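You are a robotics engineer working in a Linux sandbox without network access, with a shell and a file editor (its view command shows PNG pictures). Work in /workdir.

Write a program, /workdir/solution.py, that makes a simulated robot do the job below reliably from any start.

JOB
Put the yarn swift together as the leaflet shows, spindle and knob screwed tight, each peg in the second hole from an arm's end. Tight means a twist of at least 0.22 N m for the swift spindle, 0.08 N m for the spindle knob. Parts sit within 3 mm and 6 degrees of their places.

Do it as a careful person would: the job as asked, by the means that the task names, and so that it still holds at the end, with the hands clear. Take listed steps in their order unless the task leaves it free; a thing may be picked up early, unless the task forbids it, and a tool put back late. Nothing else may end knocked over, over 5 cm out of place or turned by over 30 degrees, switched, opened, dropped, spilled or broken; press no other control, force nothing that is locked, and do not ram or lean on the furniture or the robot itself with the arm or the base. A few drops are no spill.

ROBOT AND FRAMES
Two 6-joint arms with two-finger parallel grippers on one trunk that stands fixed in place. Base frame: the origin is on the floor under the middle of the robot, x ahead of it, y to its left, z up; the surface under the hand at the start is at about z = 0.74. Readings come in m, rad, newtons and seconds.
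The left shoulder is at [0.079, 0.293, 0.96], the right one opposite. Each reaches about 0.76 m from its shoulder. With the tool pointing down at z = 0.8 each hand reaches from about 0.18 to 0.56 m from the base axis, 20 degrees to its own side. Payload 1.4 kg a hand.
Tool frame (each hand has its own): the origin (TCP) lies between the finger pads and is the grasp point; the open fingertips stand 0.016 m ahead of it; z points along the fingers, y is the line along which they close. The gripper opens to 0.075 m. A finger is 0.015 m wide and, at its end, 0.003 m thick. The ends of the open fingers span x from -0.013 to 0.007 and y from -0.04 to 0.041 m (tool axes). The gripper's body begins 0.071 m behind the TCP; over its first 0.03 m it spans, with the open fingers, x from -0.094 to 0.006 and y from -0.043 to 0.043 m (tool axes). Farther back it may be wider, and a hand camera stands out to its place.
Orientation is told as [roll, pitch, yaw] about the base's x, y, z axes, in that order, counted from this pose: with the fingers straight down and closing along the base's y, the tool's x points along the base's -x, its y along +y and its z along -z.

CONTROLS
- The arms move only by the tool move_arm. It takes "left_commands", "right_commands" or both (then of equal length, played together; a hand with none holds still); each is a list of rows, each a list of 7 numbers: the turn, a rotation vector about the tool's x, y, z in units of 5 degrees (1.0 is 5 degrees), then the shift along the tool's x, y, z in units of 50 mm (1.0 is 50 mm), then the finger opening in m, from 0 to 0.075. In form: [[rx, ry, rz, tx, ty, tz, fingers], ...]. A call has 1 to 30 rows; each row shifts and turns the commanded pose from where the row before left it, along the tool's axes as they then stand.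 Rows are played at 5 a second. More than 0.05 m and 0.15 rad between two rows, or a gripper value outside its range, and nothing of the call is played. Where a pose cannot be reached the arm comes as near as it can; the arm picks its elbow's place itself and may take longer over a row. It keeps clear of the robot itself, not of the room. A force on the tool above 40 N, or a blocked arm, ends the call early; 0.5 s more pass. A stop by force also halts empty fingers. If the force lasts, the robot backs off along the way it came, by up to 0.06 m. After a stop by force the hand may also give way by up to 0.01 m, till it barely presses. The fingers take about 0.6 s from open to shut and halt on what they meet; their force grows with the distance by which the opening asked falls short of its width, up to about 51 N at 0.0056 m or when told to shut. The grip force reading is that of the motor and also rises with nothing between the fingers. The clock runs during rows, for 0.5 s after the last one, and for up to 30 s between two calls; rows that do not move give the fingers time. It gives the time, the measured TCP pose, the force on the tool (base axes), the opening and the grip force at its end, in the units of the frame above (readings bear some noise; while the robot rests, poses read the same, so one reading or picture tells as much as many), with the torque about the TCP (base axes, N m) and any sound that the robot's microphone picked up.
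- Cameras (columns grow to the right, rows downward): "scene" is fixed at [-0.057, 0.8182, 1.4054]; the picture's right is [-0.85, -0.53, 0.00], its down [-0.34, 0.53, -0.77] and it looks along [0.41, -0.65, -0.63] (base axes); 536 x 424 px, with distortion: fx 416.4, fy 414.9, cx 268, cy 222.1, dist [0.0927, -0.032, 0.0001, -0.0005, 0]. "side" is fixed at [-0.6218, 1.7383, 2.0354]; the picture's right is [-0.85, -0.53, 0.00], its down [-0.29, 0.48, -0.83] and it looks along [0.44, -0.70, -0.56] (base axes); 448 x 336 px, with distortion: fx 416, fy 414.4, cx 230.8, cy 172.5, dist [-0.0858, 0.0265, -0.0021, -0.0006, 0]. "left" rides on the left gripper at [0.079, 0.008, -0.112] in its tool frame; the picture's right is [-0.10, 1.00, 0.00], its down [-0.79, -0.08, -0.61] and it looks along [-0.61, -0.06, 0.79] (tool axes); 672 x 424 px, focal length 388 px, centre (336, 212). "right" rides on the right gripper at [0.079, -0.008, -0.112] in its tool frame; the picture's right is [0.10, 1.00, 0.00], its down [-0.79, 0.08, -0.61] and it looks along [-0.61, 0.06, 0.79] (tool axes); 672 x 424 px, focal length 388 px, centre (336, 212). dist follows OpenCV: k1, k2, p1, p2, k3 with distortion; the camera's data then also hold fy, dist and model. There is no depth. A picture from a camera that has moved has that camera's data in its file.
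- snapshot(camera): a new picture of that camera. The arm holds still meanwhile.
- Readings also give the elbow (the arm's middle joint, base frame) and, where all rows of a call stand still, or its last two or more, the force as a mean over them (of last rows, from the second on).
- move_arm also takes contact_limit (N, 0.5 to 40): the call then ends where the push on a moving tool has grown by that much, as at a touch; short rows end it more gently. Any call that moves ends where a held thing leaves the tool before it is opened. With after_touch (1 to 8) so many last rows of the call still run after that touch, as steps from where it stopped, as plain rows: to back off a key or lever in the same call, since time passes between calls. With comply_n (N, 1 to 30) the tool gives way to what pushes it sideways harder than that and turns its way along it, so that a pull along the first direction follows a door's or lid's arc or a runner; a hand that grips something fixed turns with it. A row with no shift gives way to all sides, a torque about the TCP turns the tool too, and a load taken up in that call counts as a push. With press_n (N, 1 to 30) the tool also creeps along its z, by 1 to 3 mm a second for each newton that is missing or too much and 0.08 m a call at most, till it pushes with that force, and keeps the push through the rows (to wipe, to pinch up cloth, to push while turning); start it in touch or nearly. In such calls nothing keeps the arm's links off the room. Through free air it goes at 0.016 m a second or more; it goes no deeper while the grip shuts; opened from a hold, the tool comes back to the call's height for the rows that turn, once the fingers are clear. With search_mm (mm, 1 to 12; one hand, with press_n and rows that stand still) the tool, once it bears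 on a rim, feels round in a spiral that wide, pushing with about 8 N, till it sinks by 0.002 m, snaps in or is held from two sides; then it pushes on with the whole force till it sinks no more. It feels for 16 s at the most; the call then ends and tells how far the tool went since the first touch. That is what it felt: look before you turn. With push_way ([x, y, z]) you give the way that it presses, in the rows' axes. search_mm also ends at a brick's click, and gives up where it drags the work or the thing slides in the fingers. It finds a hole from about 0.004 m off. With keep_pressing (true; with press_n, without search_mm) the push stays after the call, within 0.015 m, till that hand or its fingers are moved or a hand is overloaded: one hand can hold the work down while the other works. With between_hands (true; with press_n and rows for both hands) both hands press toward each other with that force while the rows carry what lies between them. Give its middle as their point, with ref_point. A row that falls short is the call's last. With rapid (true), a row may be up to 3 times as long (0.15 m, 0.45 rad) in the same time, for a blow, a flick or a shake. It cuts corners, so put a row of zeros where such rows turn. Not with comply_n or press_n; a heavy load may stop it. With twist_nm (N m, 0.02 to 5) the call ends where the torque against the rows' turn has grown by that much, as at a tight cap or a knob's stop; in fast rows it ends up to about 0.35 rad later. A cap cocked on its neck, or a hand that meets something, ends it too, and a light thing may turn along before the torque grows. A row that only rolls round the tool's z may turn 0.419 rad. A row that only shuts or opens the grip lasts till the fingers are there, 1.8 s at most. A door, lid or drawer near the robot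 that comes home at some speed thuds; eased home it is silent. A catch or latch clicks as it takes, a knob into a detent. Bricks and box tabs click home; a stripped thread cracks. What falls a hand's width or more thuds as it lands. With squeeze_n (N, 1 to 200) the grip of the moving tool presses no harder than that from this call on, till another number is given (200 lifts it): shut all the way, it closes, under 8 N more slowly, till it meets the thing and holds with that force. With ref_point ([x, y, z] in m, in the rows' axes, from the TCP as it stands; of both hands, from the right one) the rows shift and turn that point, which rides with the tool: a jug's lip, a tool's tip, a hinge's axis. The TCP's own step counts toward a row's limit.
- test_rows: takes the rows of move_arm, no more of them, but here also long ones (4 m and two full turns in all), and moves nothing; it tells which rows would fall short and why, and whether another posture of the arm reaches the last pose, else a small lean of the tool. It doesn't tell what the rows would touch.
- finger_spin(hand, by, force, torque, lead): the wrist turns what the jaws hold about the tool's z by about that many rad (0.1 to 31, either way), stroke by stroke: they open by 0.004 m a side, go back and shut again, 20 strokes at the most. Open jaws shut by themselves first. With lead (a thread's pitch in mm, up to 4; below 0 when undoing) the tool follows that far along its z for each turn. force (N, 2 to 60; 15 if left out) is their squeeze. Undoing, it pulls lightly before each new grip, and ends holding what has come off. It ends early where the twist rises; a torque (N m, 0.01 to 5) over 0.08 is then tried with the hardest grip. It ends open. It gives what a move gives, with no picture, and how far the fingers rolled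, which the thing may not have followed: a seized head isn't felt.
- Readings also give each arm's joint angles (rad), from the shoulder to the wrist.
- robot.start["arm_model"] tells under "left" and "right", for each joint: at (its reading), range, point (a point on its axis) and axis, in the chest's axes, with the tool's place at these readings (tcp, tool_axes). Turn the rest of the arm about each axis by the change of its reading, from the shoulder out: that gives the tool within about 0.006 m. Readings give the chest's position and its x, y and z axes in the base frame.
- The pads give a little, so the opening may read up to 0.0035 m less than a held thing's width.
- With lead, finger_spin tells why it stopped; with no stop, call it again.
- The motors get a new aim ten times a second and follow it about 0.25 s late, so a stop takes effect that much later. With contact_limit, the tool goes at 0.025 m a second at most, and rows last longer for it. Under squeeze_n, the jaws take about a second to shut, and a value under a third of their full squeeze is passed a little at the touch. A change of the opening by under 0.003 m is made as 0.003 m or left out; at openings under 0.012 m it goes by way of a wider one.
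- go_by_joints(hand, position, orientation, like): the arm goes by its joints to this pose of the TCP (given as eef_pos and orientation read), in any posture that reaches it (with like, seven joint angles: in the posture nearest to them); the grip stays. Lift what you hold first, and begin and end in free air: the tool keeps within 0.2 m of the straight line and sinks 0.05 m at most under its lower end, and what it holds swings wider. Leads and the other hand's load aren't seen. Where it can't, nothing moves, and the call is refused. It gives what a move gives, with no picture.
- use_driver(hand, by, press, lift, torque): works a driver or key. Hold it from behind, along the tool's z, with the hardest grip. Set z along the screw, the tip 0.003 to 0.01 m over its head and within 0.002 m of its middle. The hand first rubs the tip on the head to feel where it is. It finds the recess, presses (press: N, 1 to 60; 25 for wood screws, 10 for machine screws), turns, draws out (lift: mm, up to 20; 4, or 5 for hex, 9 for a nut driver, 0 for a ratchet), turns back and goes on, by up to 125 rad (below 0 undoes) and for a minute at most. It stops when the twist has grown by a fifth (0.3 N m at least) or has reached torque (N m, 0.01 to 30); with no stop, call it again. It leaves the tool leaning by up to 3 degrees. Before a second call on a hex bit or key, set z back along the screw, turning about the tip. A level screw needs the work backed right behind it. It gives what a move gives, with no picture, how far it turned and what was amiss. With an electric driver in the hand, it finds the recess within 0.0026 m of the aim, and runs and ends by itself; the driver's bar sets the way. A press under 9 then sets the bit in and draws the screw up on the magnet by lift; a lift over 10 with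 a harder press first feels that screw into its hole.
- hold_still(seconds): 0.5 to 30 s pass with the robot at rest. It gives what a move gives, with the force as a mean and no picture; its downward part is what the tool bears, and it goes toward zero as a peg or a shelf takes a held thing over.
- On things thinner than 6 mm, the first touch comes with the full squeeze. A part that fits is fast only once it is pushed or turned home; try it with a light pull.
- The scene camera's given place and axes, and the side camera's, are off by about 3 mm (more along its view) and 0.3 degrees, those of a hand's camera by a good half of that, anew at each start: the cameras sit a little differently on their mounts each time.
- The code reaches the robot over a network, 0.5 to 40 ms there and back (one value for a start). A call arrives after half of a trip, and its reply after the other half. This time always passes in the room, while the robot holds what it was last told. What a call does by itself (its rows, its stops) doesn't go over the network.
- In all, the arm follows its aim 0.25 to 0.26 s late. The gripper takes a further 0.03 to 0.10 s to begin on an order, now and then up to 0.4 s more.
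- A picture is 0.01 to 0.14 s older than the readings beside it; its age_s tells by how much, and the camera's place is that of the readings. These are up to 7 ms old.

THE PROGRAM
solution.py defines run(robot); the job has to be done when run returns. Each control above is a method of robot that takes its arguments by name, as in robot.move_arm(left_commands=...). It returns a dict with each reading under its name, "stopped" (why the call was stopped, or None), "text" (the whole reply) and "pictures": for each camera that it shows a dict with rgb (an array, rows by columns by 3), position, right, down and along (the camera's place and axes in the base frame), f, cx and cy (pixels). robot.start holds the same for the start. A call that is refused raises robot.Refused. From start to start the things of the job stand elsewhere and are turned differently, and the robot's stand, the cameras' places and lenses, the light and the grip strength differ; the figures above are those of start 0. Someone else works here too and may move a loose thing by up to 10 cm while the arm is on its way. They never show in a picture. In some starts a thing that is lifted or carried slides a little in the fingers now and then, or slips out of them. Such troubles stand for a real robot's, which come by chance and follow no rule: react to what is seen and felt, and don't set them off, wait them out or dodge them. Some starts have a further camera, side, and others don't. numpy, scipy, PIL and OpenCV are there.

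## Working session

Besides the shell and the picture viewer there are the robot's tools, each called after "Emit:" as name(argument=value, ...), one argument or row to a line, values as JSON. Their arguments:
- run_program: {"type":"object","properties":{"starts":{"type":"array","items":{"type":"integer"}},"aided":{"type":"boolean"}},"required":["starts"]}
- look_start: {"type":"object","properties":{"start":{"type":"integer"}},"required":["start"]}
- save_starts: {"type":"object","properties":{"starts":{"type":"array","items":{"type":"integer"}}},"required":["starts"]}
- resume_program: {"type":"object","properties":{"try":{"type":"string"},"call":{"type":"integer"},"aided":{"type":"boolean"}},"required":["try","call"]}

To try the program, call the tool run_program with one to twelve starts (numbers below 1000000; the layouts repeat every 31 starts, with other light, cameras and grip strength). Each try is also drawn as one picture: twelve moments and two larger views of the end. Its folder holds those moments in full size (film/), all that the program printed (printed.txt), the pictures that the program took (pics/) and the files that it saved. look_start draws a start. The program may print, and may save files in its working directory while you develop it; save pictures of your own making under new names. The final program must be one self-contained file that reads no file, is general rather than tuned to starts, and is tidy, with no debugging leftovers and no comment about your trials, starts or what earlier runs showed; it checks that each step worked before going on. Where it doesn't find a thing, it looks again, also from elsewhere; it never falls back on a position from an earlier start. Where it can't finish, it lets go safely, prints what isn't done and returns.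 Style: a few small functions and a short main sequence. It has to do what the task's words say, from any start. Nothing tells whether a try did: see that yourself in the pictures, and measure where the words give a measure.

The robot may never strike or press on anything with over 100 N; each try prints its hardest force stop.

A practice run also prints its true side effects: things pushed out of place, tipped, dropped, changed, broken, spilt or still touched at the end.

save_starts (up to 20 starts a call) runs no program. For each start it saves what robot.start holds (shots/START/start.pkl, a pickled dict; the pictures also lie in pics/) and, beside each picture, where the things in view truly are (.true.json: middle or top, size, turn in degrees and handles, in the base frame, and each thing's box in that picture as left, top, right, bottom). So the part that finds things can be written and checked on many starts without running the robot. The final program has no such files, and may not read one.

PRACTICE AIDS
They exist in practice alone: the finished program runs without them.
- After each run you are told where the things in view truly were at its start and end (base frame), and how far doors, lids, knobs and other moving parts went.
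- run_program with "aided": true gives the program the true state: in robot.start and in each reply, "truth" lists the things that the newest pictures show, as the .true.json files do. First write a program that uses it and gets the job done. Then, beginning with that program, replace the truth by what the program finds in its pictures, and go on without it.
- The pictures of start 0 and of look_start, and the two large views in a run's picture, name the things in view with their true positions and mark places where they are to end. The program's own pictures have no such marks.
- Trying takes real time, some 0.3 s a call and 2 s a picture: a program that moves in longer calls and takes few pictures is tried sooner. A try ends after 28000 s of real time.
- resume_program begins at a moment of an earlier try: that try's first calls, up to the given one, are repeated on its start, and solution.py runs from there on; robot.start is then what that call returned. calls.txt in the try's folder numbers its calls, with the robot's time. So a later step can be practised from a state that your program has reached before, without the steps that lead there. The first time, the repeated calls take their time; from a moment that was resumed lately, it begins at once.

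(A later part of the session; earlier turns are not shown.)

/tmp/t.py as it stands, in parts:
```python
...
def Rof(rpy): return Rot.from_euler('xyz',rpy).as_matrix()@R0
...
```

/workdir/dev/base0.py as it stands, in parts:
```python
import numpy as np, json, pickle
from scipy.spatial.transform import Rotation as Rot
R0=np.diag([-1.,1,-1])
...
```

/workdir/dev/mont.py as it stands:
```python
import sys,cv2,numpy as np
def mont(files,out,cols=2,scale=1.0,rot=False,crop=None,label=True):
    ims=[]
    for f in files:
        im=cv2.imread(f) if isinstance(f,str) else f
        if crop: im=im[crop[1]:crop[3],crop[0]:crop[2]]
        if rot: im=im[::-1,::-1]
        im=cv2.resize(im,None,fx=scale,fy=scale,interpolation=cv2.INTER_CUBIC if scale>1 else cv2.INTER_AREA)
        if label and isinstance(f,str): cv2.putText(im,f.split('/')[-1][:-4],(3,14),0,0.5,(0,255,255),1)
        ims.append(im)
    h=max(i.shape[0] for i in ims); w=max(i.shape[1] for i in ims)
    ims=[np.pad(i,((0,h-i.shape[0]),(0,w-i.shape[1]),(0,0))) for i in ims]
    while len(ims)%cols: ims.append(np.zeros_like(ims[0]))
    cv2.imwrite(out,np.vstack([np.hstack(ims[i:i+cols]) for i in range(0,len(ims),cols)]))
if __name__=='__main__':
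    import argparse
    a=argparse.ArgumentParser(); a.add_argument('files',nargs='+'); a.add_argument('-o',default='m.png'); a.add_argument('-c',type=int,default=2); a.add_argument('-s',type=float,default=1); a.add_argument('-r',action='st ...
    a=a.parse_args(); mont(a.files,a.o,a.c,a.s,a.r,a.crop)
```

View /workdir/m.png

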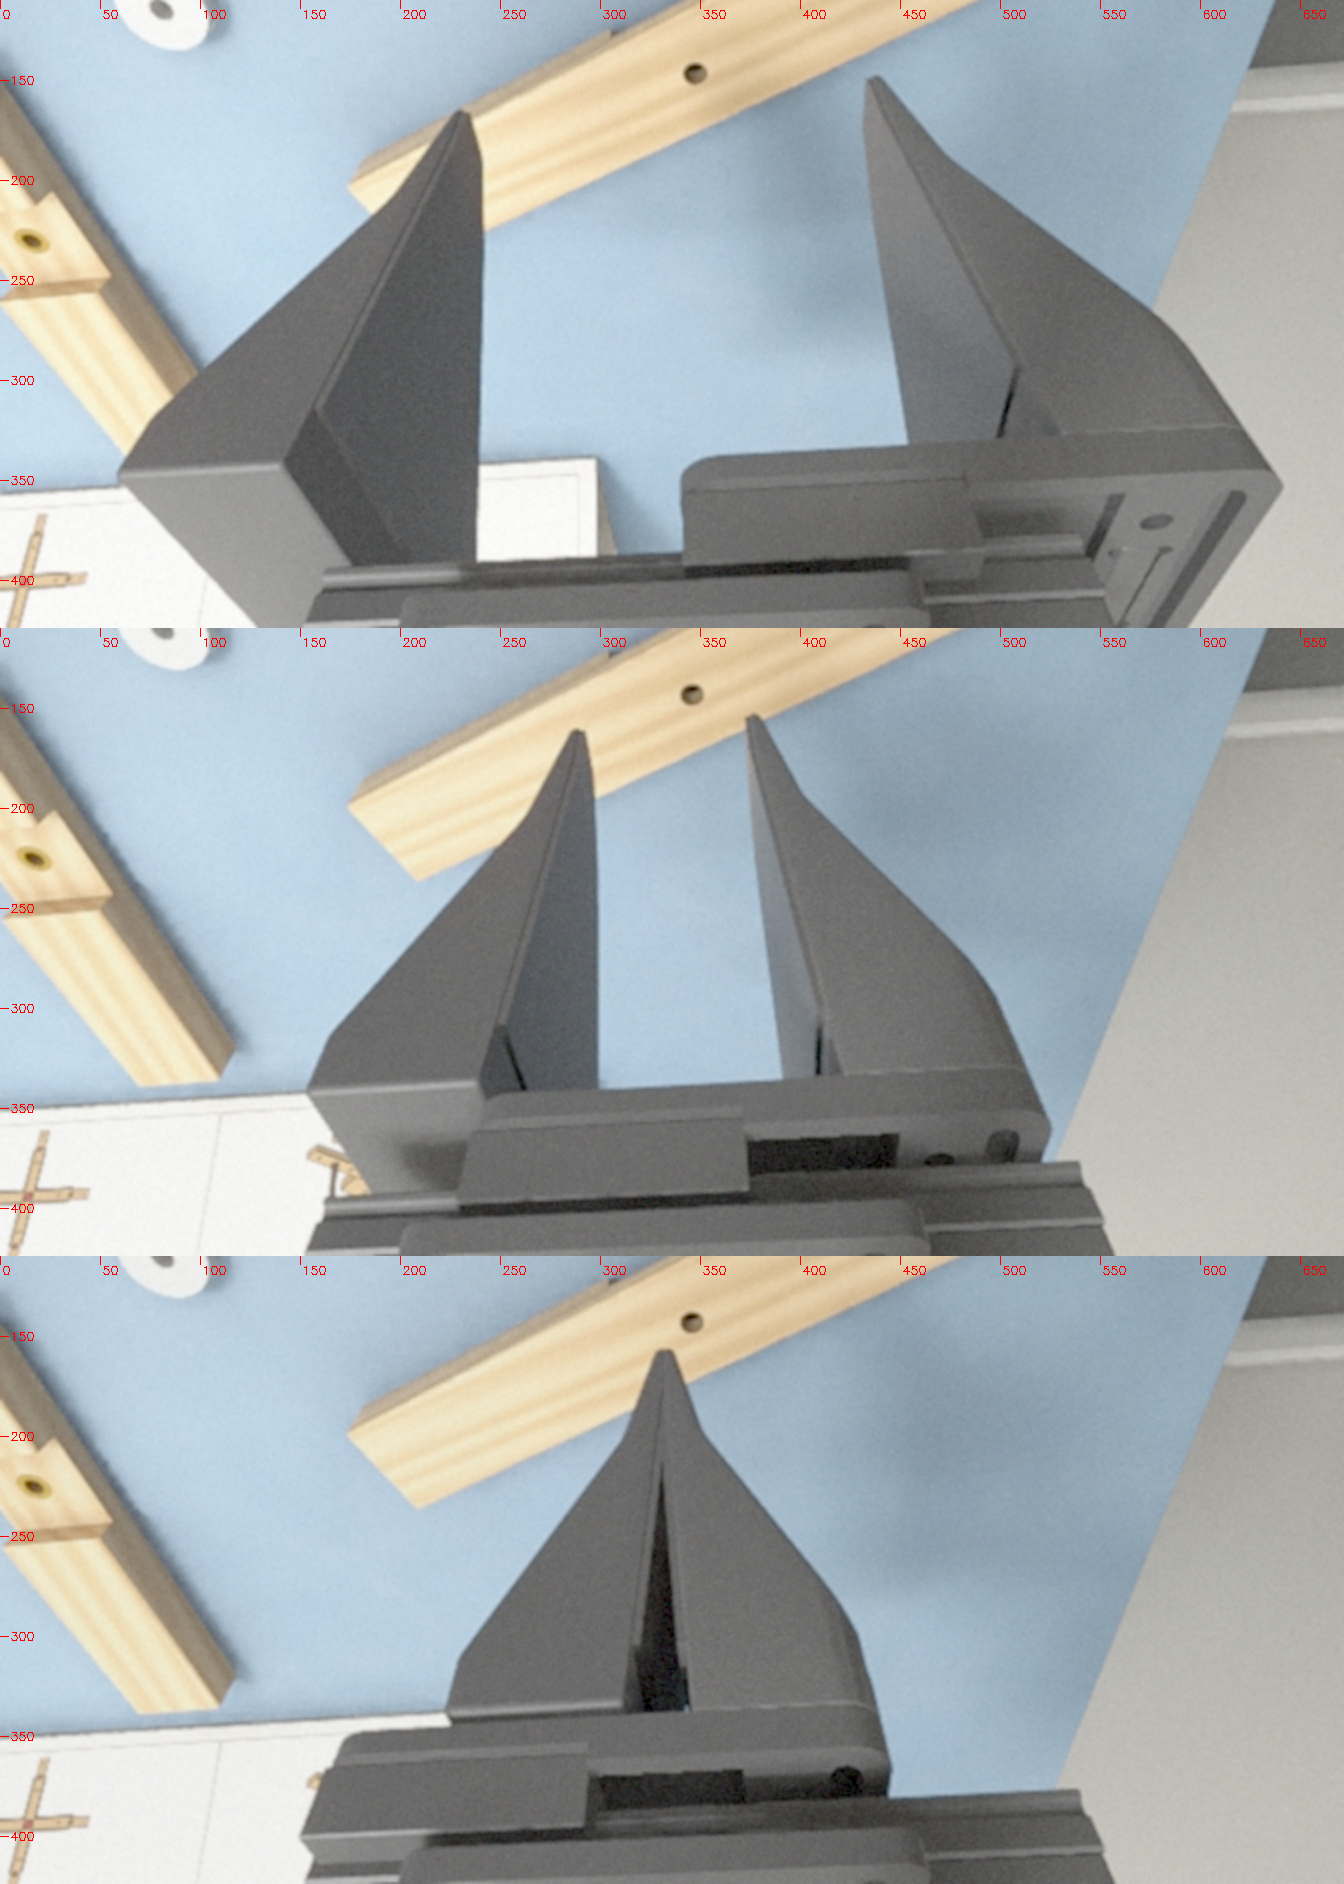

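```bash
cd /workdir; cat dev/base0.py dev/kin.py > /tmp/t.py; cat >> /tmp/t.py <<'E'
from scipy.optimize import least_squares
D=pickle.load(open('runs/005_start0/data.pkl','rb')); L=D['log']
for side in ('left','right'):
    A=[];
    for l in L:
        if l['side']!=side: continue
        R=Rof(l['read'][side+'_orientation']); p=np.array(l['read'][side+'_eef_pos']); c=l['pic']
        A.append(np.r_[R.T@(c['position']-p),R.T@c['right'],R.T@c['down'],R.T@c['along']])
    A=np.array(A); print(side,A.mean(0).round(4),A.std(0).round(4))
    if side=='left': m=A.mean(0)
C=m[:3]; Rc=m[3:].reshape(3,3)
def proj(X): v=Rc@(X-C); return 387.5*v[:2]/v[2]+[336,212]
P={'tipL':(-1,[(231,165.5),(289,161),(330,157.5)]),'kneeL':(-1,[(193,213),(262,206),(311,202)]),'o2L':(-1,[(75,320),(166,313),(230,309)]),'o3L':(-1,[(59,347),(154,340),(223,337)]),
'in3L':(-1,[(142,341),(240,338),(311,333)]),'in2L':(-1,[(158,314),(250,309),(317,305)]),
'tipR':(1,[(437,148),(376,153),(335,157)]),'kneeR':(1,[(474,189),(403,195),(352,199)]),'o2R':(1,[(583,270),(492,280),(425,287)]),'o3R':(1,[(641,353),(525,361),(445,368)]),'bar':(1,[(341,352),(240,350),(170,352)]),'in2R':(1,[(509,293),(410,303),(342,315)])}
for k,(s,px) in P.items():
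    r=least_squares(lambda X:np.concatenate([proj(X+[0,s*g/2,0])-p for g,p in zip((.075,.03,0),px)]),[0,0,0])
    print(k,(r.x*1000).round(1),np.abs(r.fun).max().round(1))
for n,px,y in [('a',(241,192),-.0375),('b',(238,390),-.0375),('c',(432,175),.0375),('d',(453,330),.0375),('e',(236,168),-.0375),('f',(432,150),.0375)]:
    d=Rc.T@np.r_[(np.array(px)-[336,212])/387.5,1]; print(n,((C+d*(y-C[1])/d[1])*1000).round(1))
E
python3 /tmp/t.py
```

```text
left [ 7.960e-02  7.900e-03 -1.128e-01 -9.960e-02  9.950e-01 -8.000e-04
 -7.869e-01 -7.930e-02 -6.120e-01 -6.091e-01 -6.040e-02  7.908e-01] [0.0003 0.0006 0.0002 0.0008 0.0001 0.0008 0.0005 0.0007 0.0007 0.0007
 0.0009 0.0006]
right [ 7.950e-02 -8.100e-03 -1.117e-01  9.550e-02  9.954e-01 -5.000e-04
 -7.872e-01  7.520e-02 -6.121e-01 -6.092e-01  5.880e-02  7.908e-01] [0.0004 0.0006 0.0002 0.0007 0.0001 0.0006 0.0006 0.0007 0.0007 0.0007
 0.0007 0.0005]
tipL [ 8.2 -1.6 13.5] 0.7
kneeL [  9.8  -7.  -16.2] 0.9
o2L [  9.9 -23.8 -55.7] 0.7
o3L [  9.3 -24.1 -62.6] 1.6
in3L [  9.2  -4.8 -62.8] 1.8
in2L [  9.5  -3.7 -55.6] 1.6
tipR [ 8.   0.5 13.8] 0.4
kneeR [  8.3   6.2 -14.2] 1.8
o2R [  5.5  22.9 -48.3] 3.3
o3R [  6.2  22.6 -70.4] 2.4
bar [  6.5 -35.8 -64.8] 6.0
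in2R [  8.    2.2 -56.1] 6.4
a [ -2.6 -37.5  11.5]
b [-43.4 -37.5 -46.4]
c [-5.8 37.5 17.1]
d [-41.   37.5 -29.8]
e [  6.9 -37.5  13.9]
f [ 3.9 37.5 19.7]
```

```bash
cd /workdir; cat dev/base0.py dev/kin.py > /tmp/t.py; cat >> /tmp/t.py <<'E'
import cv2,sys
sys.path.insert(0,'dev')
from mont import mont
ims=[]
for side in ('left','right'):
    A=[]
    for s in range(31):
        d=pickle.load(open(f'shots/{s}/start.pkl','rb'))
        R=Rof(d[side+'_orientation']); p=np.array(d[side+'_eef_pos']); c=d['pictures'][side]
        A.append(np.r_[R.T@(c['position']-p),R.T@c['right'],R.T@c['down'],R.T@c['along']])
        if s<10: ims.append(c['rgb'][:,:,::-1].copy())
    A=np.array(A); np.set_printoptions(suppress=True,linewidth=200); print(side,A.mean(0).round(4),A.std(0).round(4))
mont(ims,'m.png',4,0.6)
E
python3 /tmp/t.py
```

```text
left [ 0.0791  0.0077 -0.1128 -0.0975  0.9952 -0.0004 -0.787  -0.0773 -0.6122 -0.6093 -0.0594  0.7907] [0.0007 0.0006 0.0002 0.0009 0.0001 0.0012 0.0007 0.001  0.0008 0.0008 0.0011 0.0006]
right [ 0.079  -0.0078 -0.1116  0.0976  0.9952 -0.0004 -0.7871  0.0769 -0.612  -0.6091  0.0601  0.7908] [0.0005 0.0006 0.0002 0.0011 0.0001 0.0012 0.0006 0.0012 0.0008 0.0008 0.0011 0.0006]
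```

View /workdir/m.png

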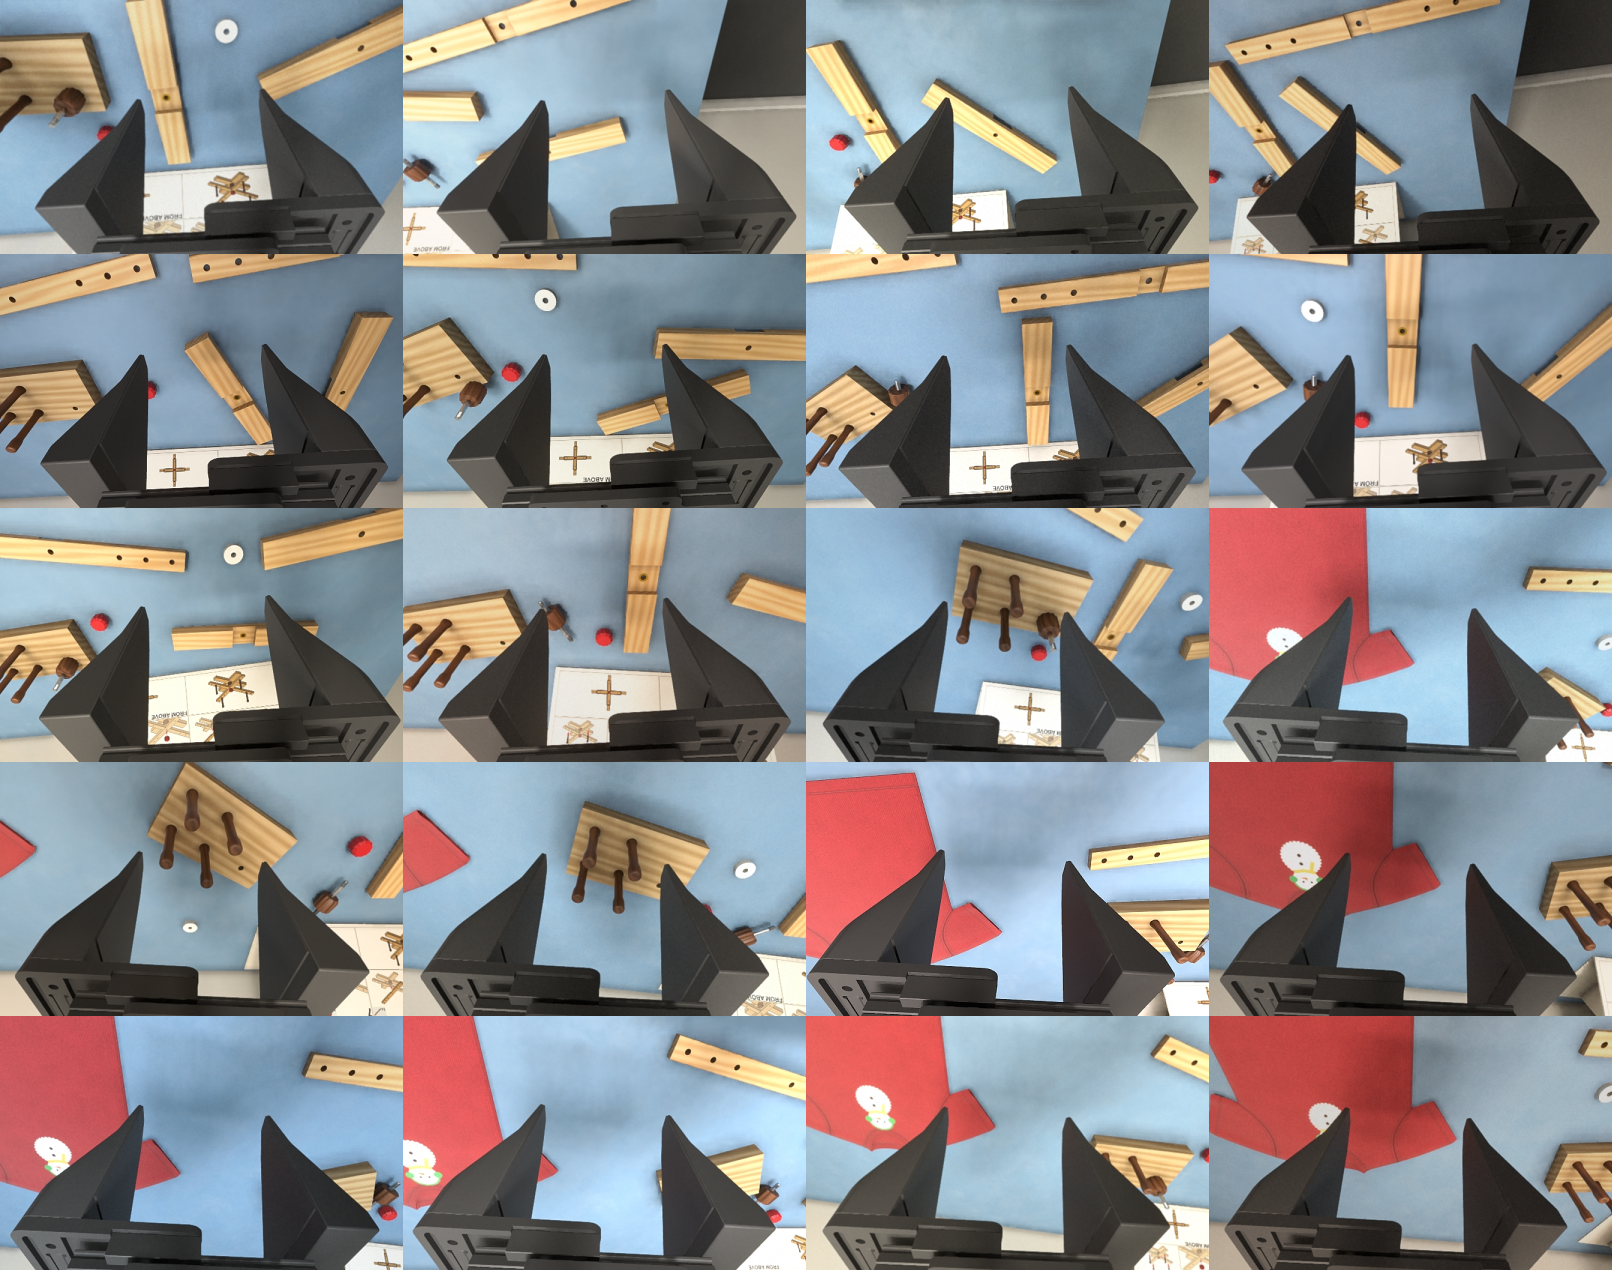

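```bash
mkdir -p /workdir/src; cd /workdir; cat > src/a_geom.py <<'E'
"""Assembles the yarn swift: feet, spindle, ring, arms, knob and pegs, in the leaflet's order.

The joints read some degrees off, so every grasp and every fit is aimed by the hand's own camera:
models of the parts are fitted to the edges in its picture, and the hand moves by what they show.
"""
import itertools

import cv2
import numpy as np
from scipy.spatial.transform import Rotation

# ---------------------------------------------------------------- poses

X, Y, Z = np.eye(3)
DOWN = np.diag([-1.0, 1.0, -1.0])
TABLE = 0.74


def unit(v):
    v = np.asarray(v, float)
    return v / np.maximum(np.linalg.norm(v, axis=-1, keepdims=True), 1e-12)


def rot(v):
    return cv2.Rodrigues(np.asarray(v, float))[0]


def rotvec(R):
    return Rotation.from_matrix(R[:3, :3]).as_rotvec()


def pose(p=(0, 0, 0), R=np.eye(3)):
    T = np.eye(4)
    T[:3, :3], T[:3, 3] = R, p
    return T


def inv(T):
    return pose(-T[:3, :3].T @ T[:3, 3], T[:3, :3].T)


def apply(T, points):
    return np.asarray(points) @ T[:3, :3].T + T[:3, 3]


def moved(T, shift=(0, 0, 0), turn=(0, 0, 0), about=None):
    """T turned about a point (its own origin unless given) and shifted, both in base axes."""
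    about = T[:3, 3] if about is None else about
    R = rot(turn)
    return pose(about + R @ (T[:3, 3] - about) + shift, R @ T[:3, :3])


def raised(T, height):
    return pose(T[:3, 3] + Z * height, T[:3, :3])


def gap(A, B):
    """The shift and turn that take pose A to pose B."""
    return np.r_[B[:3, 3] - A[:3, 3], rotvec(B[:3, :3] @ A[:3, :3].T)]


def between(A, B, share):
    d = gap(A, B) * share
    return moved(A, d[:3], d[3:])


def heading(v):
    return np.arctan2(v[1], v[0])


def wrap(angle, period=2 * np.pi):
    return (angle + period / 2) % period - period / 2


def swing(a, b):
    """The shortest turn that takes direction a to direction b."""
    axis = np.cross(a, b)
    return unit(axis) * np.arctan2(np.linalg.norm(axis), np.dot(a, b))


def norm(v):
    return float(np.linalg.norm(v))

E
cat > src/b_shapes.py <<'E'

# ---------------------------------------------------------------- shapes of the parts

SMOOTH, SHARP, HOLE = range(3)


class Shape:
    """Sampled edges for fitting to pictures, and convex pieces for hiding and for clearance."""

    def __init__(self):
        self.edges = np.zeros((0, 14))
        self.hulls = []

    def edge(self, a, b, face1, face2, kind):
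        a, b = np.asarray(a, float), np.asarray(b, float)
        count = max(1, round(norm(b - a) / 0.002))
        points = a + np.outer((np.arange(count) + 0.5) / count, b - a)
        rest = np.r_[unit(b - a), face1, face2, kind, norm(b - a) / count]
        self.edges = np.vstack([self.edges, np.c_[points, np.tile(rest, (count, 1))]])

    def hull(self, corners):
        corners = np.asarray(corners, float)
        planes = np.unique(ConvexHull(corners).equations.round(5), axis=0)
        self.hulls.append((planes, corners))
        return self

    def box(self, low, high):
        return self.hull(list(itertools.product(*zip(low, high))))

    def prism(self, outline, half):
        """An outline in x and z, counter-clockwise, drawn out along y."""
        corners = np.array([(x, 0, z) for x, z in outline], float)
        faces = unit(np.cross(Y, np.roll(corners, -1, 0) - corners))
        for i, a in enumerate(corners):
            for side in (-Y, Y):
                self.edge(a + side * half, corners[(i + 1) % len(corners)] + side * half, faces[i], side, SHARP)
            self.edge(a - Y * half, a + Y * half, faces[i - 1], faces[i], SHARP)
        return self

    def lathe(self, profile, sides=36):
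        """A turned body: (radius, z) from its foot to its top."""
        profile = np.array([(0, profile[0][1]), *profile, (0, profile[-1][1])], float)
        slopes = unit(np.diff(profile, axis=0)) @ [[0, -1], [1, 0]]
        step = 2 * np.pi / sides

        def turned(v, k):
            return np.array([v[0] * np.cos(k * step), v[0] * np.sin(k * step), v[1]])

        for i in range(1, len(profile) - 1):
            kind = SHARP if slopes[i - 1] @ slopes[i] < 0.8 else SMOOTH
            a, b = profile[i], profile[i + 1]
            for k in range(sides):
                self.edge(turned(a, k), turned(a, k + 1), turned(slopes[i - 1], k + 0.5),
                          turned(slopes[i], k + 0.5), kind)
                if b[1] > a[1]:
                    self.edge(turned(a, k), turned(b, k), turned(slopes[i], k - 0.5), turned(slopes[i], k + 0.5), SMOOTH)
            if b[1] > a[1]:
                self.hull([turned(v, k) for v in (a, b) for k in range(0, sides, 3)])
        return self

    def hole(self, x, y, z, radius, up):
        ring = [np.array([x + radius * np.cos(a), y + radius * np.sin(a), z]) for a in np.linspace(0, 2 * np.pi, 17)]
        for a, b in zip(ring, ring[1:]):
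            self.edge(a, b, Z * up, unit((a + b) / 2 - [x, y, z]), HOLE)
        return self


def bar(length, width, height, holes, radius):
    """A bar with a half-lap notch in the middle of its +z face."""
    l, w, h, n = length / 2, width / 2, height / 2, width / 2 + 0.0004
    shape = Shape().prism([(-l, -h), (l, -h), (l, h), (n, h), (n, 0), (-n, 0), (-n, h), (-l, h)], w)
    shape.box((-l, -w, -h), (l, w, 0)).box((-l, -w, -h), (-n, w, h)).box((n, -w, -h), (l, w, h))
    for x in holes:
        shape.hole(x, 0, h if x else 0, radius, 1).hole(x, 0, -h, radius, -1)
    return shape


FOOT = bar(0.28, 0.044, 0.024, [0], 0.0043)
ARM = bar(0.4, 0.032, 0.016, [0, -0.18, -0.14, -0.1, 0.1, 0.14, 0.18], 0.0043)
RING = Shape().lathe([(0.015, -0.005), (0.015, 0.005)]).hole(0, 0, 0.005, 0.0043, 1).hole(0, 0, -0.005, 0.0043, -1)
KNOB = Shape().lathe([(0.015, -0.0115), (0.015, 0.008), (0.012, 0.0115)])
SPINDLE = Shape().lathe([(0.004, -0.045), (0.004, -0.025), (0.017, -0.025), (0.017, 0.005), (0.012, 0.011),
                         (0.004, 0.011), (0.004, 0.045)])
PEG = Shape().lathe([(0.004, -0.049), (0.004, -0.035), (0.007, -0.035), (0.006, 0.02), (0.008, 0.035), (0.008, 0.046), (0.005, 0.049)])
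BLOCK = Shape().prism([(-0.095, -0.015), (0.095, -0.015), (0.095, 0.015), (-0.095, 0.015)], 0.055)
BLOCK.box((-0.095, -0.055, -0.015), (0.095, 0.055, 0.015))

FINGER = [(x, y, 0.017) for x in (-0.003, 0.007) for y in (0, 0.002)] + [(0.008, 0.007, -0.015), (-0.02, 0.006, -0.015),
                                                                         (-0.02, 0, -0.015), (0.008, 0, -0.015)]
KNUCKLE = FINGER[4:] + [(x, y, z) for x in (-0.06, 0.009) for y in (0, 0.024) for z in (-0.055, -0.072)]


def gripper(opening):
    """The fingers and the body of a hand, in its tool frame."""
    shape = Shape().box((-0.094, -0.043, -0.101), (0.006, 0.043, -0.062))
    for side in (-1, 1):
        for piece in (FINGER, KNUCKLE):
            shape.hull((np.array(piece) + Y * opening / 2) * [1, side, 1])
    return shape


class Thing:
    """Something with a shape, and where it is believed to be."""

    def __init__(self, name, shape, T=None):
        self.name, self.shape, self.T = name, shape, T

    @property
    def p(self):
        return self.T[:3, 3]

E
sed -i 's/^from scipy.spatial.transform import Rotation/from scipy.spatial import ConvexHull\nfrom scipy.spatial.transform import Rotation/' src/a_geom.py
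cat > src/c_vision.py <<'E'

# ---------------------------------------------------------------- pictures

def sample(image, pixels):
    pixels = np.asarray(pixels, np.float32)
    flat = pixels.reshape(-1, 2)
    flat = np.resize(flat, (len(flat) // 1000 + 1, 1000, 2))
    values = cv2.remap(image, flat, None, cv2.INTER_LINEAR, borderMode=cv2.BORDER_REPLICATE)
    return values.reshape((-1,) + image.shape[2:])[:pixels[..., 0].size].reshape(pixels.shape[:-1] + image.shape[2:])


class View:
    """A picture, freed of distortion, with the pose of its camera (x right, y down, z along)."""

    def __init__(self, picture):
        self.f = np.array([picture["f"], picture.get("fy", picture["f"])])
        self.centre = np.array([picture["cx"], picture["cy"]]) - 0.5
        axes = np.column_stack([picture[k] for k in ("right", "down", "along")])
        self.T = pose(picture["position"], Rotation.from_matrix(axes).as_matrix())
        rgb = np.asarray(picture["rgb"], np.float32)
        if "dist" in picture:
            K = np.array([[self.f[0], 0, self.centre[0]], [0, self.f[1], self.centre[1]], [0, 0, 1]])
            rgb = cv2.undistort(rgb, K, np.asarray(picture["dist"], float))
        self.rgb = cv2.GaussianBlur(rgb, (0, 0), 0.7)
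        self.size = np.array(rgb.shape[1::-1])
        self.warmth = (self.rgb[..., 0] - self.rgb[..., 2]) / (self.rgb[..., 0] + self.rgb[..., 2] + 12)
        self.hand = None

    def project(self, points):
        local = apply(inv(self.T), points)
        return local[..., :2] / np.maximum(local[..., 2:], 1e-3) * self.f + self.centre

    def shows(self, pixels, rim=4):
        return ((pixels > rim) & (pixels < self.size - 1 - rim)).all(-1)

    def hidden(self, points, thing, margin):
        """Which of the points lie behind the thing, grown by a margin."""
        back = inv(thing.T)
        eye, local = apply(back, self.T[:3, 3]), apply(back, points)
        behind = np.zeros(len(points), bool)
        for planes, _ in thing.shape.hulls:
            start = planes[:, :3] @ eye + planes[:, 3] - margin
            rate = (local - eye) @ planes[:, :3].T
            cut = -start / np.where(np.abs(rate) < 1e-12, 1e-12, rate)
            enter, leave = np.where(rate < 0, cut, 0).max(1), np.where(rate >= 0, cut, 1).min(1)
            behind |= enter < np.minimum(leave, 1 - (8 * margin + 0.001 if margin > 0 else 0))
        return behind

    def edges(self, thing, things, spacing=4.0):
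        """The thing's edges that this picture should show: its own rows, outward normals, and which are outline."""
        rows, R = thing.shape.edges, thing.T[:3, :3]
        sight = unit(apply(inv(thing.T), self.T[:3, 3]) - rows[:, :3])
        facing = np.c_[(sight * rows[:, 6:9]).sum(1), (sight * rows[:, 9:12]).sum(1)]
        hole = rows[:, 12] == HOLE
        outline = ((facing[:, 0] > 0) != (facing[:, 1] > 0)) & ~hole
        crease = (rows[:, 12] == SHARP) & (facing.min(1) > 0.1)
        keep = outline | crease | (hole & (facing[:, 0] > 0.3))
        rows, outline = rows[keep], outline[keep]
        points = apply(thing.T, rows[:, :3])
        pixels = self.project(points)
        along = self.project(points + rows[:, 3:6] @ R.T * rows[:, 13:]) - pixels
        normals = unit(along) @ [[0, 1], [-1, 0]]
        outward = np.where(rows[:, 12:13] == HOLE, rows[:, 9:12], rows[:, 6:9] + rows[:, 9:12]) @ R.T
        normals *= np.where(((self.project(points + outward * 1e-3) - pixels) * normals).sum(1) < 0, -1, 1)[:, None]
        run = np.cumsum(np.linalg.norm(along, axis=1) * np.where(rows[:, 12] == HOLE, 2, 1)) // spacing
        keep = np.flatnonzero(self.shows(pixels) & (np.diff(run, prepend=-1) > 0))
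        for other in things + ([self.hand] if self.hand else []):
            if len(keep):
                margin = -0.0003 if other is thing else 0.002 if other is self.hand else 0.0007
                keep = keep[~self.hidden(points[keep], other, margin)]
        return rows[keep], normals[keep], outline[keep]

    def probe(self, pixels, normals, outline, holes, reach):
        """How far along its normal each model edge is from the likeliest edge in the picture, and how strong that is."""
        steps = np.arange(-reach - 3, reach + 4)
        line = pixels[:, None] + normals[:, None] * steps[:, None]
        side = (normals @ [[0, 1], [-1, 0]])[:, None] * np.where(holes, 0.5, 1.3)[:, None, None]
        rgb = sum(sample(self.rgb, line + side * k) for k in (-1, 0, 1)) / 3
        slope = (rgb[:, 4:-2] - rgb[:, 2:-4]) / 2
        warmth = (rgb[..., 0] - rgb[..., 2]) / (rgb[..., 0] + rgb[..., 2] + 12)
        to_table = np.clip((warmth[:, :-6] - warmth[:, 6:]) / 0.2, 0, 1)
        strength = np.sqrt((slope ** 2).mean(2))
        strength = np.where(outline[:, None], 0.5 * strength + to_table * np.maximum(slope[..., 2] - slope[..., 0], 0), strength)
        strength = np.where(holes[:, None], np.maximum(slope[..., :2].mean(2), 0), strength)
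        middle = strength[:, 1:-1]
        peaks = np.where((middle >= strength[:, :-2]) & (middle > strength[:, 2:]), middle, 0)
        best = (np.minimum(peaks, 40) * np.exp(-1.2 * (steps[4:-4] / reach) ** 2)).argmax(1)
        i = np.arange(len(best))
        low, top, high = strength[i, best], strength[i, best + 1], strength[i, best + 2]
        offset = steps[4:-4][best] + np.clip(0.5 * (high - low) / np.maximum(2 * top - low - high, 1e-6), -0.5, 0.5)
        return offset, peaks[i, best]

    def measure(self, thing, edges, reach):
        """Misfits of the thing's edges in pixels, their weights, and how they change as the edge points shift."""
        rows, normals, outline = edges
        points = apply(thing.T, rows[:, :3])
        pixels = self.project(points)
        offset, strength = self.probe(pixels, normals, outline, rows[:, 12] == HOLE, reach)
        slope = np.stack([((self.project(points + axis * 1e-5) - pixels) * normals).sum(1) / 1e-5 for axis in np.eye(3)], 1)
        return points, offset, np.clip((strength - 2) / 8, 0, 1), slope

    def agreement(self, thing, things):
        """The share of the thing's expected edges that the picture bears out, and their number."""
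        edges = self.edges(thing, things)
        if len(edges[0]) == 0:
            return 0.0, 0
        _, offset, weight, _ = self.measure(thing, edges, 4)
        return float(np.mean((np.abs(offset) < 1.5) & (weight > 0.25))), len(offset)

    def coarse(self, things, reach, tilt):
        """Turn the camera, within reach pixels and a roll of tilt, so that the outlines fall on warm colours."""
        found = [(thing, *self.edges(thing, things, 9.0)) for thing in things]
        pixels = np.vstack([self.project(apply(t.T, rows[outline, :3])) for t, rows, _, outline in found])
        normals = np.vstack([normals[outline] for _, _, normals, outline in found])
        if len(pixels) < 8:
            return
        warm = cv2.GaussianBlur(np.clip(self.warmth, -0.12, 0.15), (0, 0), 2.0)
        shifts = np.array(list(itertools.product(np.arange(-reach, reach + 1, 3.0), repeat=2)))
        home, best = self.T, (-np.inf, self.T)
        rays = np.c_[(pixels - self.centre) / self.f, np.ones(len(pixels))]
        for roll in np.linspace(-tilt, tilt, 2 * int(tilt / 0.025) + 1):
            turns = Rotation.from_rotvec(np.c_[-shifts[:, 1] / self.f[1], shifts[:, 0] / self.f[0], np.full(len(shifts), roll)])
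            seen = rays @ turns.as_matrix().transpose(0, 2, 1)
            seen = seen[..., :2] / seen[..., 2:] * self.f + self.centre
            score = (sample(warm, seen - 4 * normals) - sample(warm, seen + 4 * normals)).mean(1)
            score -= 0.01 * ((shifts ** 2).sum(1) / reach ** 2 + (roll / (tilt + 1e-6)) ** 2)
            if score.max() > best[0]:
                best = score.max(), home @ pose(R=turns[int(score.argmax())].as_matrix().T)
        self.T = best[1]


class Body:
    """Things that move as one in a fit, and how far they may be from where they were believed to be."""

    def __init__(self, things, spread, held=False, about=None, axes=np.eye(3)):
        self.things, self.held = things, held
        self.about = np.array(things[0].p if about is None else about)
        frame = np.kron(np.eye(2), axes)
        self.stiffness = frame @ np.diag(1 / np.square(spread)) @ frame.T


def fit(view, bodies, things, stiffness, about, start=None, reaches=(8, 6, 4, 3, 3)):
    """Move the camera and the bodies till the edges match. Returns the step of each and the joint covariance."""
    count = 6 * (len(bodies) + 1)
    prior = np.zeros((count, count))
    for i, block in enumerate([stiffness] + [body.stiffness for body in bodies]):
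        prior[6 * i:6 * i + 6, 6 * i:6 * i + 6] = block
    total = np.zeros(count)
    total[:6] = 0 if start is None else start
    for reach in reaches:
        J, offsets, weights = [np.zeros((0, count))], [[]], [[]]
        for i, body in enumerate(bodies, 1):
            for thing in body.things:
                edges = view.edges(thing, things)
                if len(edges[0]):
                    points, offset, weight, slope = view.measure(thing, edges, reach)
                    rows = np.zeros((len(points), count))
                    rows[:, 6 * i:6 * i + 6] = np.c_[slope, np.cross(points - body.about, slope)]
                    if not body.held:
                        rows[:, :6] = -np.c_[slope, np.cross(points - about, slope)]
                    J.append(rows), offsets.append(offset), weights.append(weight)
        J, offsets, weights = np.vstack(J), np.concatenate(offsets), np.concatenate(weights)
        step = np.zeros(count)
        for scale in (0.6 * reach, 0.4 * reach, 0.25 * reach, 0.2 * reach):
            w = weights / (1 + ((offsets - J @ step) / scale) ** 2) ** 2 / 1.5 ** 2
            information = J.T @ (J * w[:, None]) + prior
            step = np.linalg.solve(information, J.T @ (w * offsets) - prior @ total)
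        total += step
        view.T = moved(view.T, step[:3], step[3:6], about)
        if view.hand:
            view.hand.T = moved(view.hand.T, step[:3], step[3:6], about)
        for i, body in enumerate(bodies, 1):
            for thing in body.things:
                thing.T = moved(thing.T, step[6 * i:6 * i + 3], step[6 * i + 3:6 * i + 6], body.about)
                if body.held:
                    thing.T = moved(thing.T, step[:3], step[3:6], about)
            body.about = body.about + step[6 * i:6 * i + 3] + (step[:3] if body.held else 0)
        about = about + step[:3]
    return total.reshape(-1, 6), np.linalg.inv(information)

E
cat > dev/dv.py <<'E'
# development helpers (exec'd after the sources)
import pickle,sys,time,json
sys.path.insert(0,'/workdir/dev')
from mont import mont
np.set_printoptions(suppress=True,linewidth=200,precision=3)
def truth_things(truth):
    out=[]
    for t in truth:
        n=t['name']
        if 'size' not in t or n=='leaflet': continue
        sh={'lower swift foot':FOOT,'upper swift foot':FOOT,'bearing ring':RING,'swift arm':ARM,'yarn peg':PEG,'swift spindle':SPINDLE,'spindle knob':KNOB,'peg block':BLOCK}[n]
        R=rot(Z*np.radians(t['yaw']))
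        if n=='upper swift foot' or (n=='swift arm' and t['tilt']>90): R=R@rot(X*np.pi)
        if n=='swift spindle' and t['tilt']>20: R=R@rot(Y*np.radians(t['tilt']))
        out.append(Thing(n,sh,pose(t['centre'],R)))
    return out
def draw(view,things,scale=2,gamma=1.0,spacing=4.0,raw=None):
    im=(255*(np.clip(view.rgb if raw is None else raw,0,255)[:,:,::-1]/255)**gamma).astype(np.uint8)
    im=cv2.resize(im,None,fx=scale,fy=scale,interpolation=cv2.INTER_CUBIC)
    for t in things:
        e=view.edges(t,things,spacing)
        if not len(e[0]): continue
        pts,off,w,_=view.measure(t,e,4)
        for u,o,k in zip(view.project(pts),off,w):
            c=(0,255,0) if abs(o)<1.5 and k>.25 else (0,0,255)
            q=(u+0.5)*scale-0.5
            cv2.circle(im,(int(round(q[0]*8)),int(round(q[1]*8))),8 if scale>1.5 else 5,c,-1,cv2.LINE_AA,3)
    return im
def Tof(read,side):
    return pose(read[side+'_eef_pos'],Rotation.from_euler('xyz',read[side+'_orientation']).as_matrix()@DOWN)
E
cat > dev/x.sh <<'E'
#!/bin/bash
# usage: dev/x.sh <<'E' ... E : runs a snippet after all sources + helpers
cd /workdir; f=$(mktemp /tmp/xXXXX.py); cat src/[a-y]_*.py dev/dv.py - > $f; OMP_NUM_THREADS=1 OPENBLAS_NUM_THREADS=1 python3 $f "$@"
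E
chmod +x dev/x.sh; dev/x.sh <<'E'
D=pickle.load(open('runs/005_start0/data.pkl','rb')); L=D['log']
out=[];ims=[]
for i,l in enumerate(L):
    t0=time.time()
    things=truth_things(D['truth']); v=View(l['pic']); s=l['side']; T=Tof(l['read'],s)
    M=inv(T)@v.T
    v.hand=Thing('hand',gripper(l['read'][s+'_opening']),T.copy())
    v.coarse(things,45,0.1); v.hand.T=v.T@inv(M)
    bodies=[Body([t],[.0005,.0005,.0001,.001,.001,.006]) for t in things]
    st,cov=fit(v,bodies,things,np.diag(1/np.square([.02]*3+[.1]*3)),v.hand.T[:3,3],reaches=(12,10,8,6,4,3,3))
    g=gap(T,v.T@inv(M)); ag=[v.agreement(t,things) for t in things]
    n=sum(a[1] for a in ag); q=sum(a[0]*a[1] for a in ag)/max(n,1)
    print(i,s[0],np.delete(l['read'][s+'_joint angles'],2).round(2),(g[:3]*1000).round(1),np.degrees(g[3:]).round(2),'q %.2f'%q,n,np.degrees(np.sqrt(np.diag(cov)[3:5])).round(2),'%.1f'%(time.time()-t0))
    out.append((v.T,[t.T for t in things],q,cov[:6,:6]))
pickle.dump(out,open('/tmp/fit0.pkl','wb'))
E
```

```text
0 l [-0.25  0.39  1.72  0.9   1.7  -0.48] [ 3.7 -1.5  4.6] [0.58 3.12 1.93] q 0.93 291 [0.24 0.36] 0.3
1 l [-0.25  0.17  1.93  0.89  1.46 -0.52] [-0.2  0.4  2.2] [1.2  1.99 2.26] q 0.83 600 [0.13 0.28] 0.4
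2 l [ 0.18 -0.04  2.08  1.01  1.48  1.62] [ 0.9  6.9 -1. ] [1.61 0.57 2.15] q 0.87 465 [0.35 0.4 ] 0.3
3 l [-0.17  0.56  1.33  1.1   1.7   1.23] [-0.4 -2.4  0.2] [1.12 0.71 1.67] q 1.00 136 [0.6  0.91] 0.2
4 l [0.25 0.5  1.46 1.3  1.39 1.48] [ 2.9  5.6 -1.6] [2.49 0.6  1.4 ] q 0.91 729 [0.21 0.17] 0.5
5 l [-0.26 -0.01  2.18  1.    1.31  0.81] [ 2.5 -0.7 -2.3] [2.04 2.35 1.73] q 0.86 579 [0.24 0.31] 0.4
6 l [0.16 0.53 1.33 1.34 1.48 0.92] [ 1.6  1.4 -1.6] [2.39 0.19 1.37] q 0.87 550 [0.15 0.22] 0.4
7 l [-0.31  0.09  1.92  1.07  1.74  0.6 ] [ 0.9 -1.2  0.2] [1.08 1.02 1.72] q 0.75 455 [0.33 0.32] 0.3
8 l [ 0.02 -0.    2.    0.97  1.75 -0.02] [1.  1.7 1.4] [1.38 1.05 2.19] q 0.73 550 [0.19 0.35] 0.3
9 l [-0.09  0.55  1.43  1.08  1.28  1.2 ] [ 4.7 -2.  -2.9] [2.39 3.44 2.25] q 0.89 167 [0.81 0.93] 0.2
10 l [0.26 0.58 1.36 1.1  1.37 0.04] [ 1.9  4.2 -0.6] [2.31 1.3  2.  ] q 0.85 636 [0.18 0.2 ] 0.5
11 l [ 0.03  0.29  1.86  1.2   1.7  -0.18] [3.7 0.3 1.7] [2.11 0.27 1.01] q 0.82 572 [0.11 0.23] 0.4
12 l [0.16 0.65 1.3  1.01 1.55 0.95] [ 8.4  3.6 -0.1] [1.66 3.74 2.57] q 0.92 236 [0.45 0.46] 0.2
13 l [-0.2   0.58  1.31  1.34  1.55 -0.59] [ 4.1 -2.1  3.2] [1.94 2.03 1.47] q 0.89 440 [0.18 0.35] 0.4
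14 l [0.37 0.12 2.02 0.92 1.53 0.6 ] [ 2.2  6.2 -0.8] [2.49 0.19 1.95] q 0.76 695 [0.14 0.18] 0.5
15 l [ 0.12  0.46  1.62  1.    1.46 -0.98] [-0.3  0.5  1.7] [1.98 1.24 1.73] q 0.85 649 [0.1  0.14] 0.5
16 l [-0.03  0.33  1.8   0.98  1.72 -1.09] [-3.6 -0.9  5.3] [ 1.36 -0.63  1.69] q 0.93 409 [0.17 0.38] 0.4
17 l [0.14 0.77 1.06 1.28 1.81 0.86] [ 2.3  0.5 -2.2] [3.13 0.16 2.26] q 0.92 191 [0.55 1.06] 0.2
18 l [0.07 0.17 1.98 1.13 1.57 1.49] [ 1.6  3.2 -0.9] [2.59 0.38 1.07] q 0.87 437 [0.28 0.28] 0.3
19 l [-0.25  0.36  1.64  1.08  1.52  1.08] [ 0.4 -0.2 -1.1] [1.27 1.52 1.75] q 0.84 411 [0.29 0.33] 0.2
20 l [-0.35  0.42  1.56  1.36  1.66 -0.69] [ 4.9 -2.5  2.4] [1.44 1.41 1.09] q 0.88 696 [0.13 0.24] 0.4
21 l [ 0.17  0.32  1.78  0.71  1.6  -0.4 ] [0.1 1.5 3.1] [1.92 1.46 2.35] q 0.73 488 [0.3  0.25] 0.4
22 l [0.37 0.86 1.   1.28 1.57 0.37] [ 3.1  3.4 -0.2] [ 2.63 -0.14  1.72] q 0.83 546 [0.25 0.21] 0.4
23 l [0.38 0.93 1.17 1.04 1.57 0.37] [ 2.2  5.3 -0.1] [2.02 0.3  1.69] q 0.89 434 [0.25 0.35] 0.3
24 l [0.31 0.68 1.31 1.16 1.57 1.5 ] [ 1.6  7.  -0. ] [0.81 0.74 1.43] q 0.92 451 [0.31 0.27] 0.3
25 l [0.31 0.76 1.47 0.91 1.57 1.5 ] [1.9 6.2 1.2] [-0.15  1.31  1.53] q 0.95 494 [0.23 0.17] 0.2
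26 l [0.22 0.4  1.76 1.   1.57 0.22] [1.5 2.7 1.4] [2.26 0.66 1.67] q 0.79 685 [0.12 0.23] 0.3
27 l [0.22 0.57 1.94 0.62 1.57 0.22] [1.9 2.8 2.3] [2.13 0.92 1.65] q 0.73 350 [0.12 0.19] 0.3
28 l [0.11 0.27 1.92 0.95 1.57 1.3 ] [ 1.6  2.  -1.6] [2.61 0.75 1.53] q 0.81 587 [0.2 0.2] 0.4
29 l [0.11 0.49 2.09 0.55 1.57 1.31] [ 2.3  4.7 -3.9] [2.33 1.56 1.68] q 0.83 225 [0.23 0.37] 0.3
30 l [-0.27  0.52  1.57  1.04  1.57 -0.27] [ 1.5 -1.8  3.5] [1.21 1.95 1.65] q 0.93 428 [0.23 0.3 ] 0.3
31 l [-0.27  0.65  1.69  0.8   1.57 -0.27] [ 0.8 -0.7  5.3] [0.72 4.13 1.69] q 0.95 357 [0.18 0.23] 0.2
32 l [-0.4   0.5   1.62  1.04  1.57  0.79] [ 1.4 -1.5  0.4] [0.7  1.89 1.67] q 0.91 419 [0.32 0.29] 0.2
33 l [-0.4   0.61  1.76  0.77  1.57  0.8 ] [-0.  -0.1  3.2] [0.36 3.38 1.47] q 0.78 244 [0.53 0.42] 0.2
34 l [-0.18  0.43  1.85  1.36  1.65 -0.16] [3.9 1.8 2. ] [2.21 0.51 0.72] q 0.97 518 [0.17 0.25] 0.4
35 l [-0.49  0.6   1.88  1.03  1.75 -0.45] [ 5.1 -2.1  1.9] [1.18 1.48 0.96] q 0.97 441 [0.24 0.37] 0.3
36 l [-0.2   0.5   2.06  0.98  1.65 -0.18] [5.  1.7 1.8] [2.31 1.21 1.03] q 0.96 478 [0.15 0.29] 0.3
37 l [-0.3   0.35  1.75  1.05  1.57 -0.3 ] [ 2.  -2.5  0.4] [1.5 1.2 1.5] q 0.76 537 [0.18 0.3 ] 0.3
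38 l [-0.3   0.34  1.75  1.05  1.57 -0.3 ] [ 1.7 -2.2  0.9] [1.24 1.36 1.53] q 0.77 575 [0.17 0.24] 0.4
39 l [-0.3   0.34  1.75  1.05  1.57 -0.3 ] [ 1.6 -1.8  0.9] [1.21 1.35 1.55] q 0.77 589 [0.17 0.23] 0.3
40 l [-0.3   0.34  1.75  1.05  1.57 -0.3 ] [ 1.6 -1.8  0.9] [1.22 1.37 1.57] q 0.76 594 [0.17 0.23] 0.3
41 l [-0.3   0.34  1.75  1.05  1.57 -0.3 ] [ 1.5 -1.6  1. ] [1.2  1.34 1.59] q 0.76 600 [0.17 0.23] 0.3
42 r [0.71 0.73 1.09 1.32 1.59 0.37] [-2.2  5.1  0.7] [ 0.77 -1.62  6.81] q 0.75 1048 [0.07 0.13] 0.7
43 r [ 0.48 -0.05  1.96  1.19  1.4  -1.18] [3.  6.2 2.2] [ 1.   -3.35  6.73] q 0.81 1006 [0.09 0.11] 0.7
44 r [0.57 0.18 1.87 0.99 1.61 1.18] [-5.9  5.9  3. ] [ 0.16 -1.79  6.77] q 0.77 795 [0.16 0.16] 0.5
45 r [ 0.61  0.05  2.02  1.11  1.62 -1.07] [3.5 7.  2.6] [ 0.89 -1.34  6.5 ] q 0.84 860 [0.13 0.14] 0.6
46 r [0.49 0.14 1.92 0.99 1.61 0.74] [-5.4  4.   1.7] [-0.18 -2.21  7.15] q 0.79 667 [0.15 0.19] 0.5
47 r [0.04 0.2  1.75 1.24 1.39 0.95] [-5.3  5.9  1.3] [ 0.13 -3.67  6.96] q 0.80 494 [0.17 0.19] 0.4
48 r [0.69 0.56 1.32 1.27 1.85 1.46] [-6.4 11.5  0.7] [-0.67  0.03  6.32] q 0.67 674 [0.2  0.21] 0.5
49 r [0.45 0.08 1.91 0.99 1.6  1.39] [-6.6  8.8  2.5] [-0.65 -2.22  6.74] q 0.77 617 [0.16 0.19] 0.4
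50 r [0.4  0.06 1.97 0.98 1.48 1.18] [-6.4  7.4  2.8] [-0.15 -2.84  6.77] q 0.79 773 [0.14 0.16] 0.5
51 r [ 0.65  0.51  1.42  0.92  1.46 -1.  ] [4.2 5.  4.1] [-0.42 -3.48  6.3 ] q 0.71 1010 [0.08 0.11] 0.6
52 r [0.73 0.82 0.84 1.3  1.77 1.23] [-5.8  7.2  0. ] [-1.2  -1.38  6.76] q 0.75 659 [0.18 0.18] 0.5
53 r [0.65 0.54 1.29 1.35 1.57 0.04] [-1.3  5.2  0.2] [ 0.94 -1.66  6.85] q 0.76 1083 [0.11 0.12] 0.7
54 r [-0.05  0.37  1.81  1.38  1.28  0.83] [-3.8  3.7  0.3] [ 2.76 -4.67  6.35] q 0.84 775 [0.22 0.17] 0.4
55 r [0.26 0.26 1.65 1.28 1.87 1.07] [-9.5  4.8  1.9] [ 0.66 -1.34  6.96] q 0.77 141 [0.34 0.51] 0.2
56 r [ 0.75  0.36  1.47  1.2   1.61 -0.55] [2.4 4.9 3.3] [ 0.07 -1.84  6.54] q 0.75 804 [0.12 0.17] 0.6
57 r [ 0.2   0.55  1.18  1.33  1.38 -0.56] [1.5 0.  1.7] [-0.1  -3.57  6.53] q 0.86 870 [0.07 0.12] 0.7
58 r [0.62 0.5  1.39 1.   1.72 0.5 ] [-4.   4.   1.8] [-1.14 -1.79  6.62] q 0.71 646 [0.17 0.2 ] 0.5
59 r [0.66 0.38 1.75 0.58 1.82 0.5 ] [-4.5  2.6  1.7] [-2.34 -1.88  6.02] q 0.66 717 [0.12 0.15] 0.5
60 r [0.75 0.33 1.92 0.25 1.85 0.36] [-4.1  2.3  2.3] [-3.37 -2.78  5.14] q 0.64 593 [0.08 0.14] 0.4
```

```bash
cd /workdir; dev/x.sh <<'E'
D=pickle.load(open('runs/005_start0/data.pkl','rb')); L=D['log']; F=pickle.load(open('/tmp/fit0.pkl','rb'))
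ims=[]
for i,crop in [(59,(180,0,520,200)),(58,(180,0,520,200)),(23,(150,0,490,200)),(27,(150,40,490,240)),(36,(150,20,490,220)),(31,(150,40,490,240))]:
    l=L[i]; things=truth_things(D['truth']); v=View(l['pic']); s=l['side']; T=Tof(l['read'],s); M=inv(T)@v.T
    v.T=F[i][0]
    for t,TT in zip(things,F[i][1]): t.T=TT
    v.hand=Thing('hand',gripper(l['read'][s+'_opening']),v.T@inv(M))
    im=draw(v,things,2.4,0.7); c=(np.array(crop)*2.4).astype(int); ims.append(im[c[1]:c[3],c[0]:c[2]])
mont(ims,'m.png',2,1,True)
E
```

```text
(no output)
```

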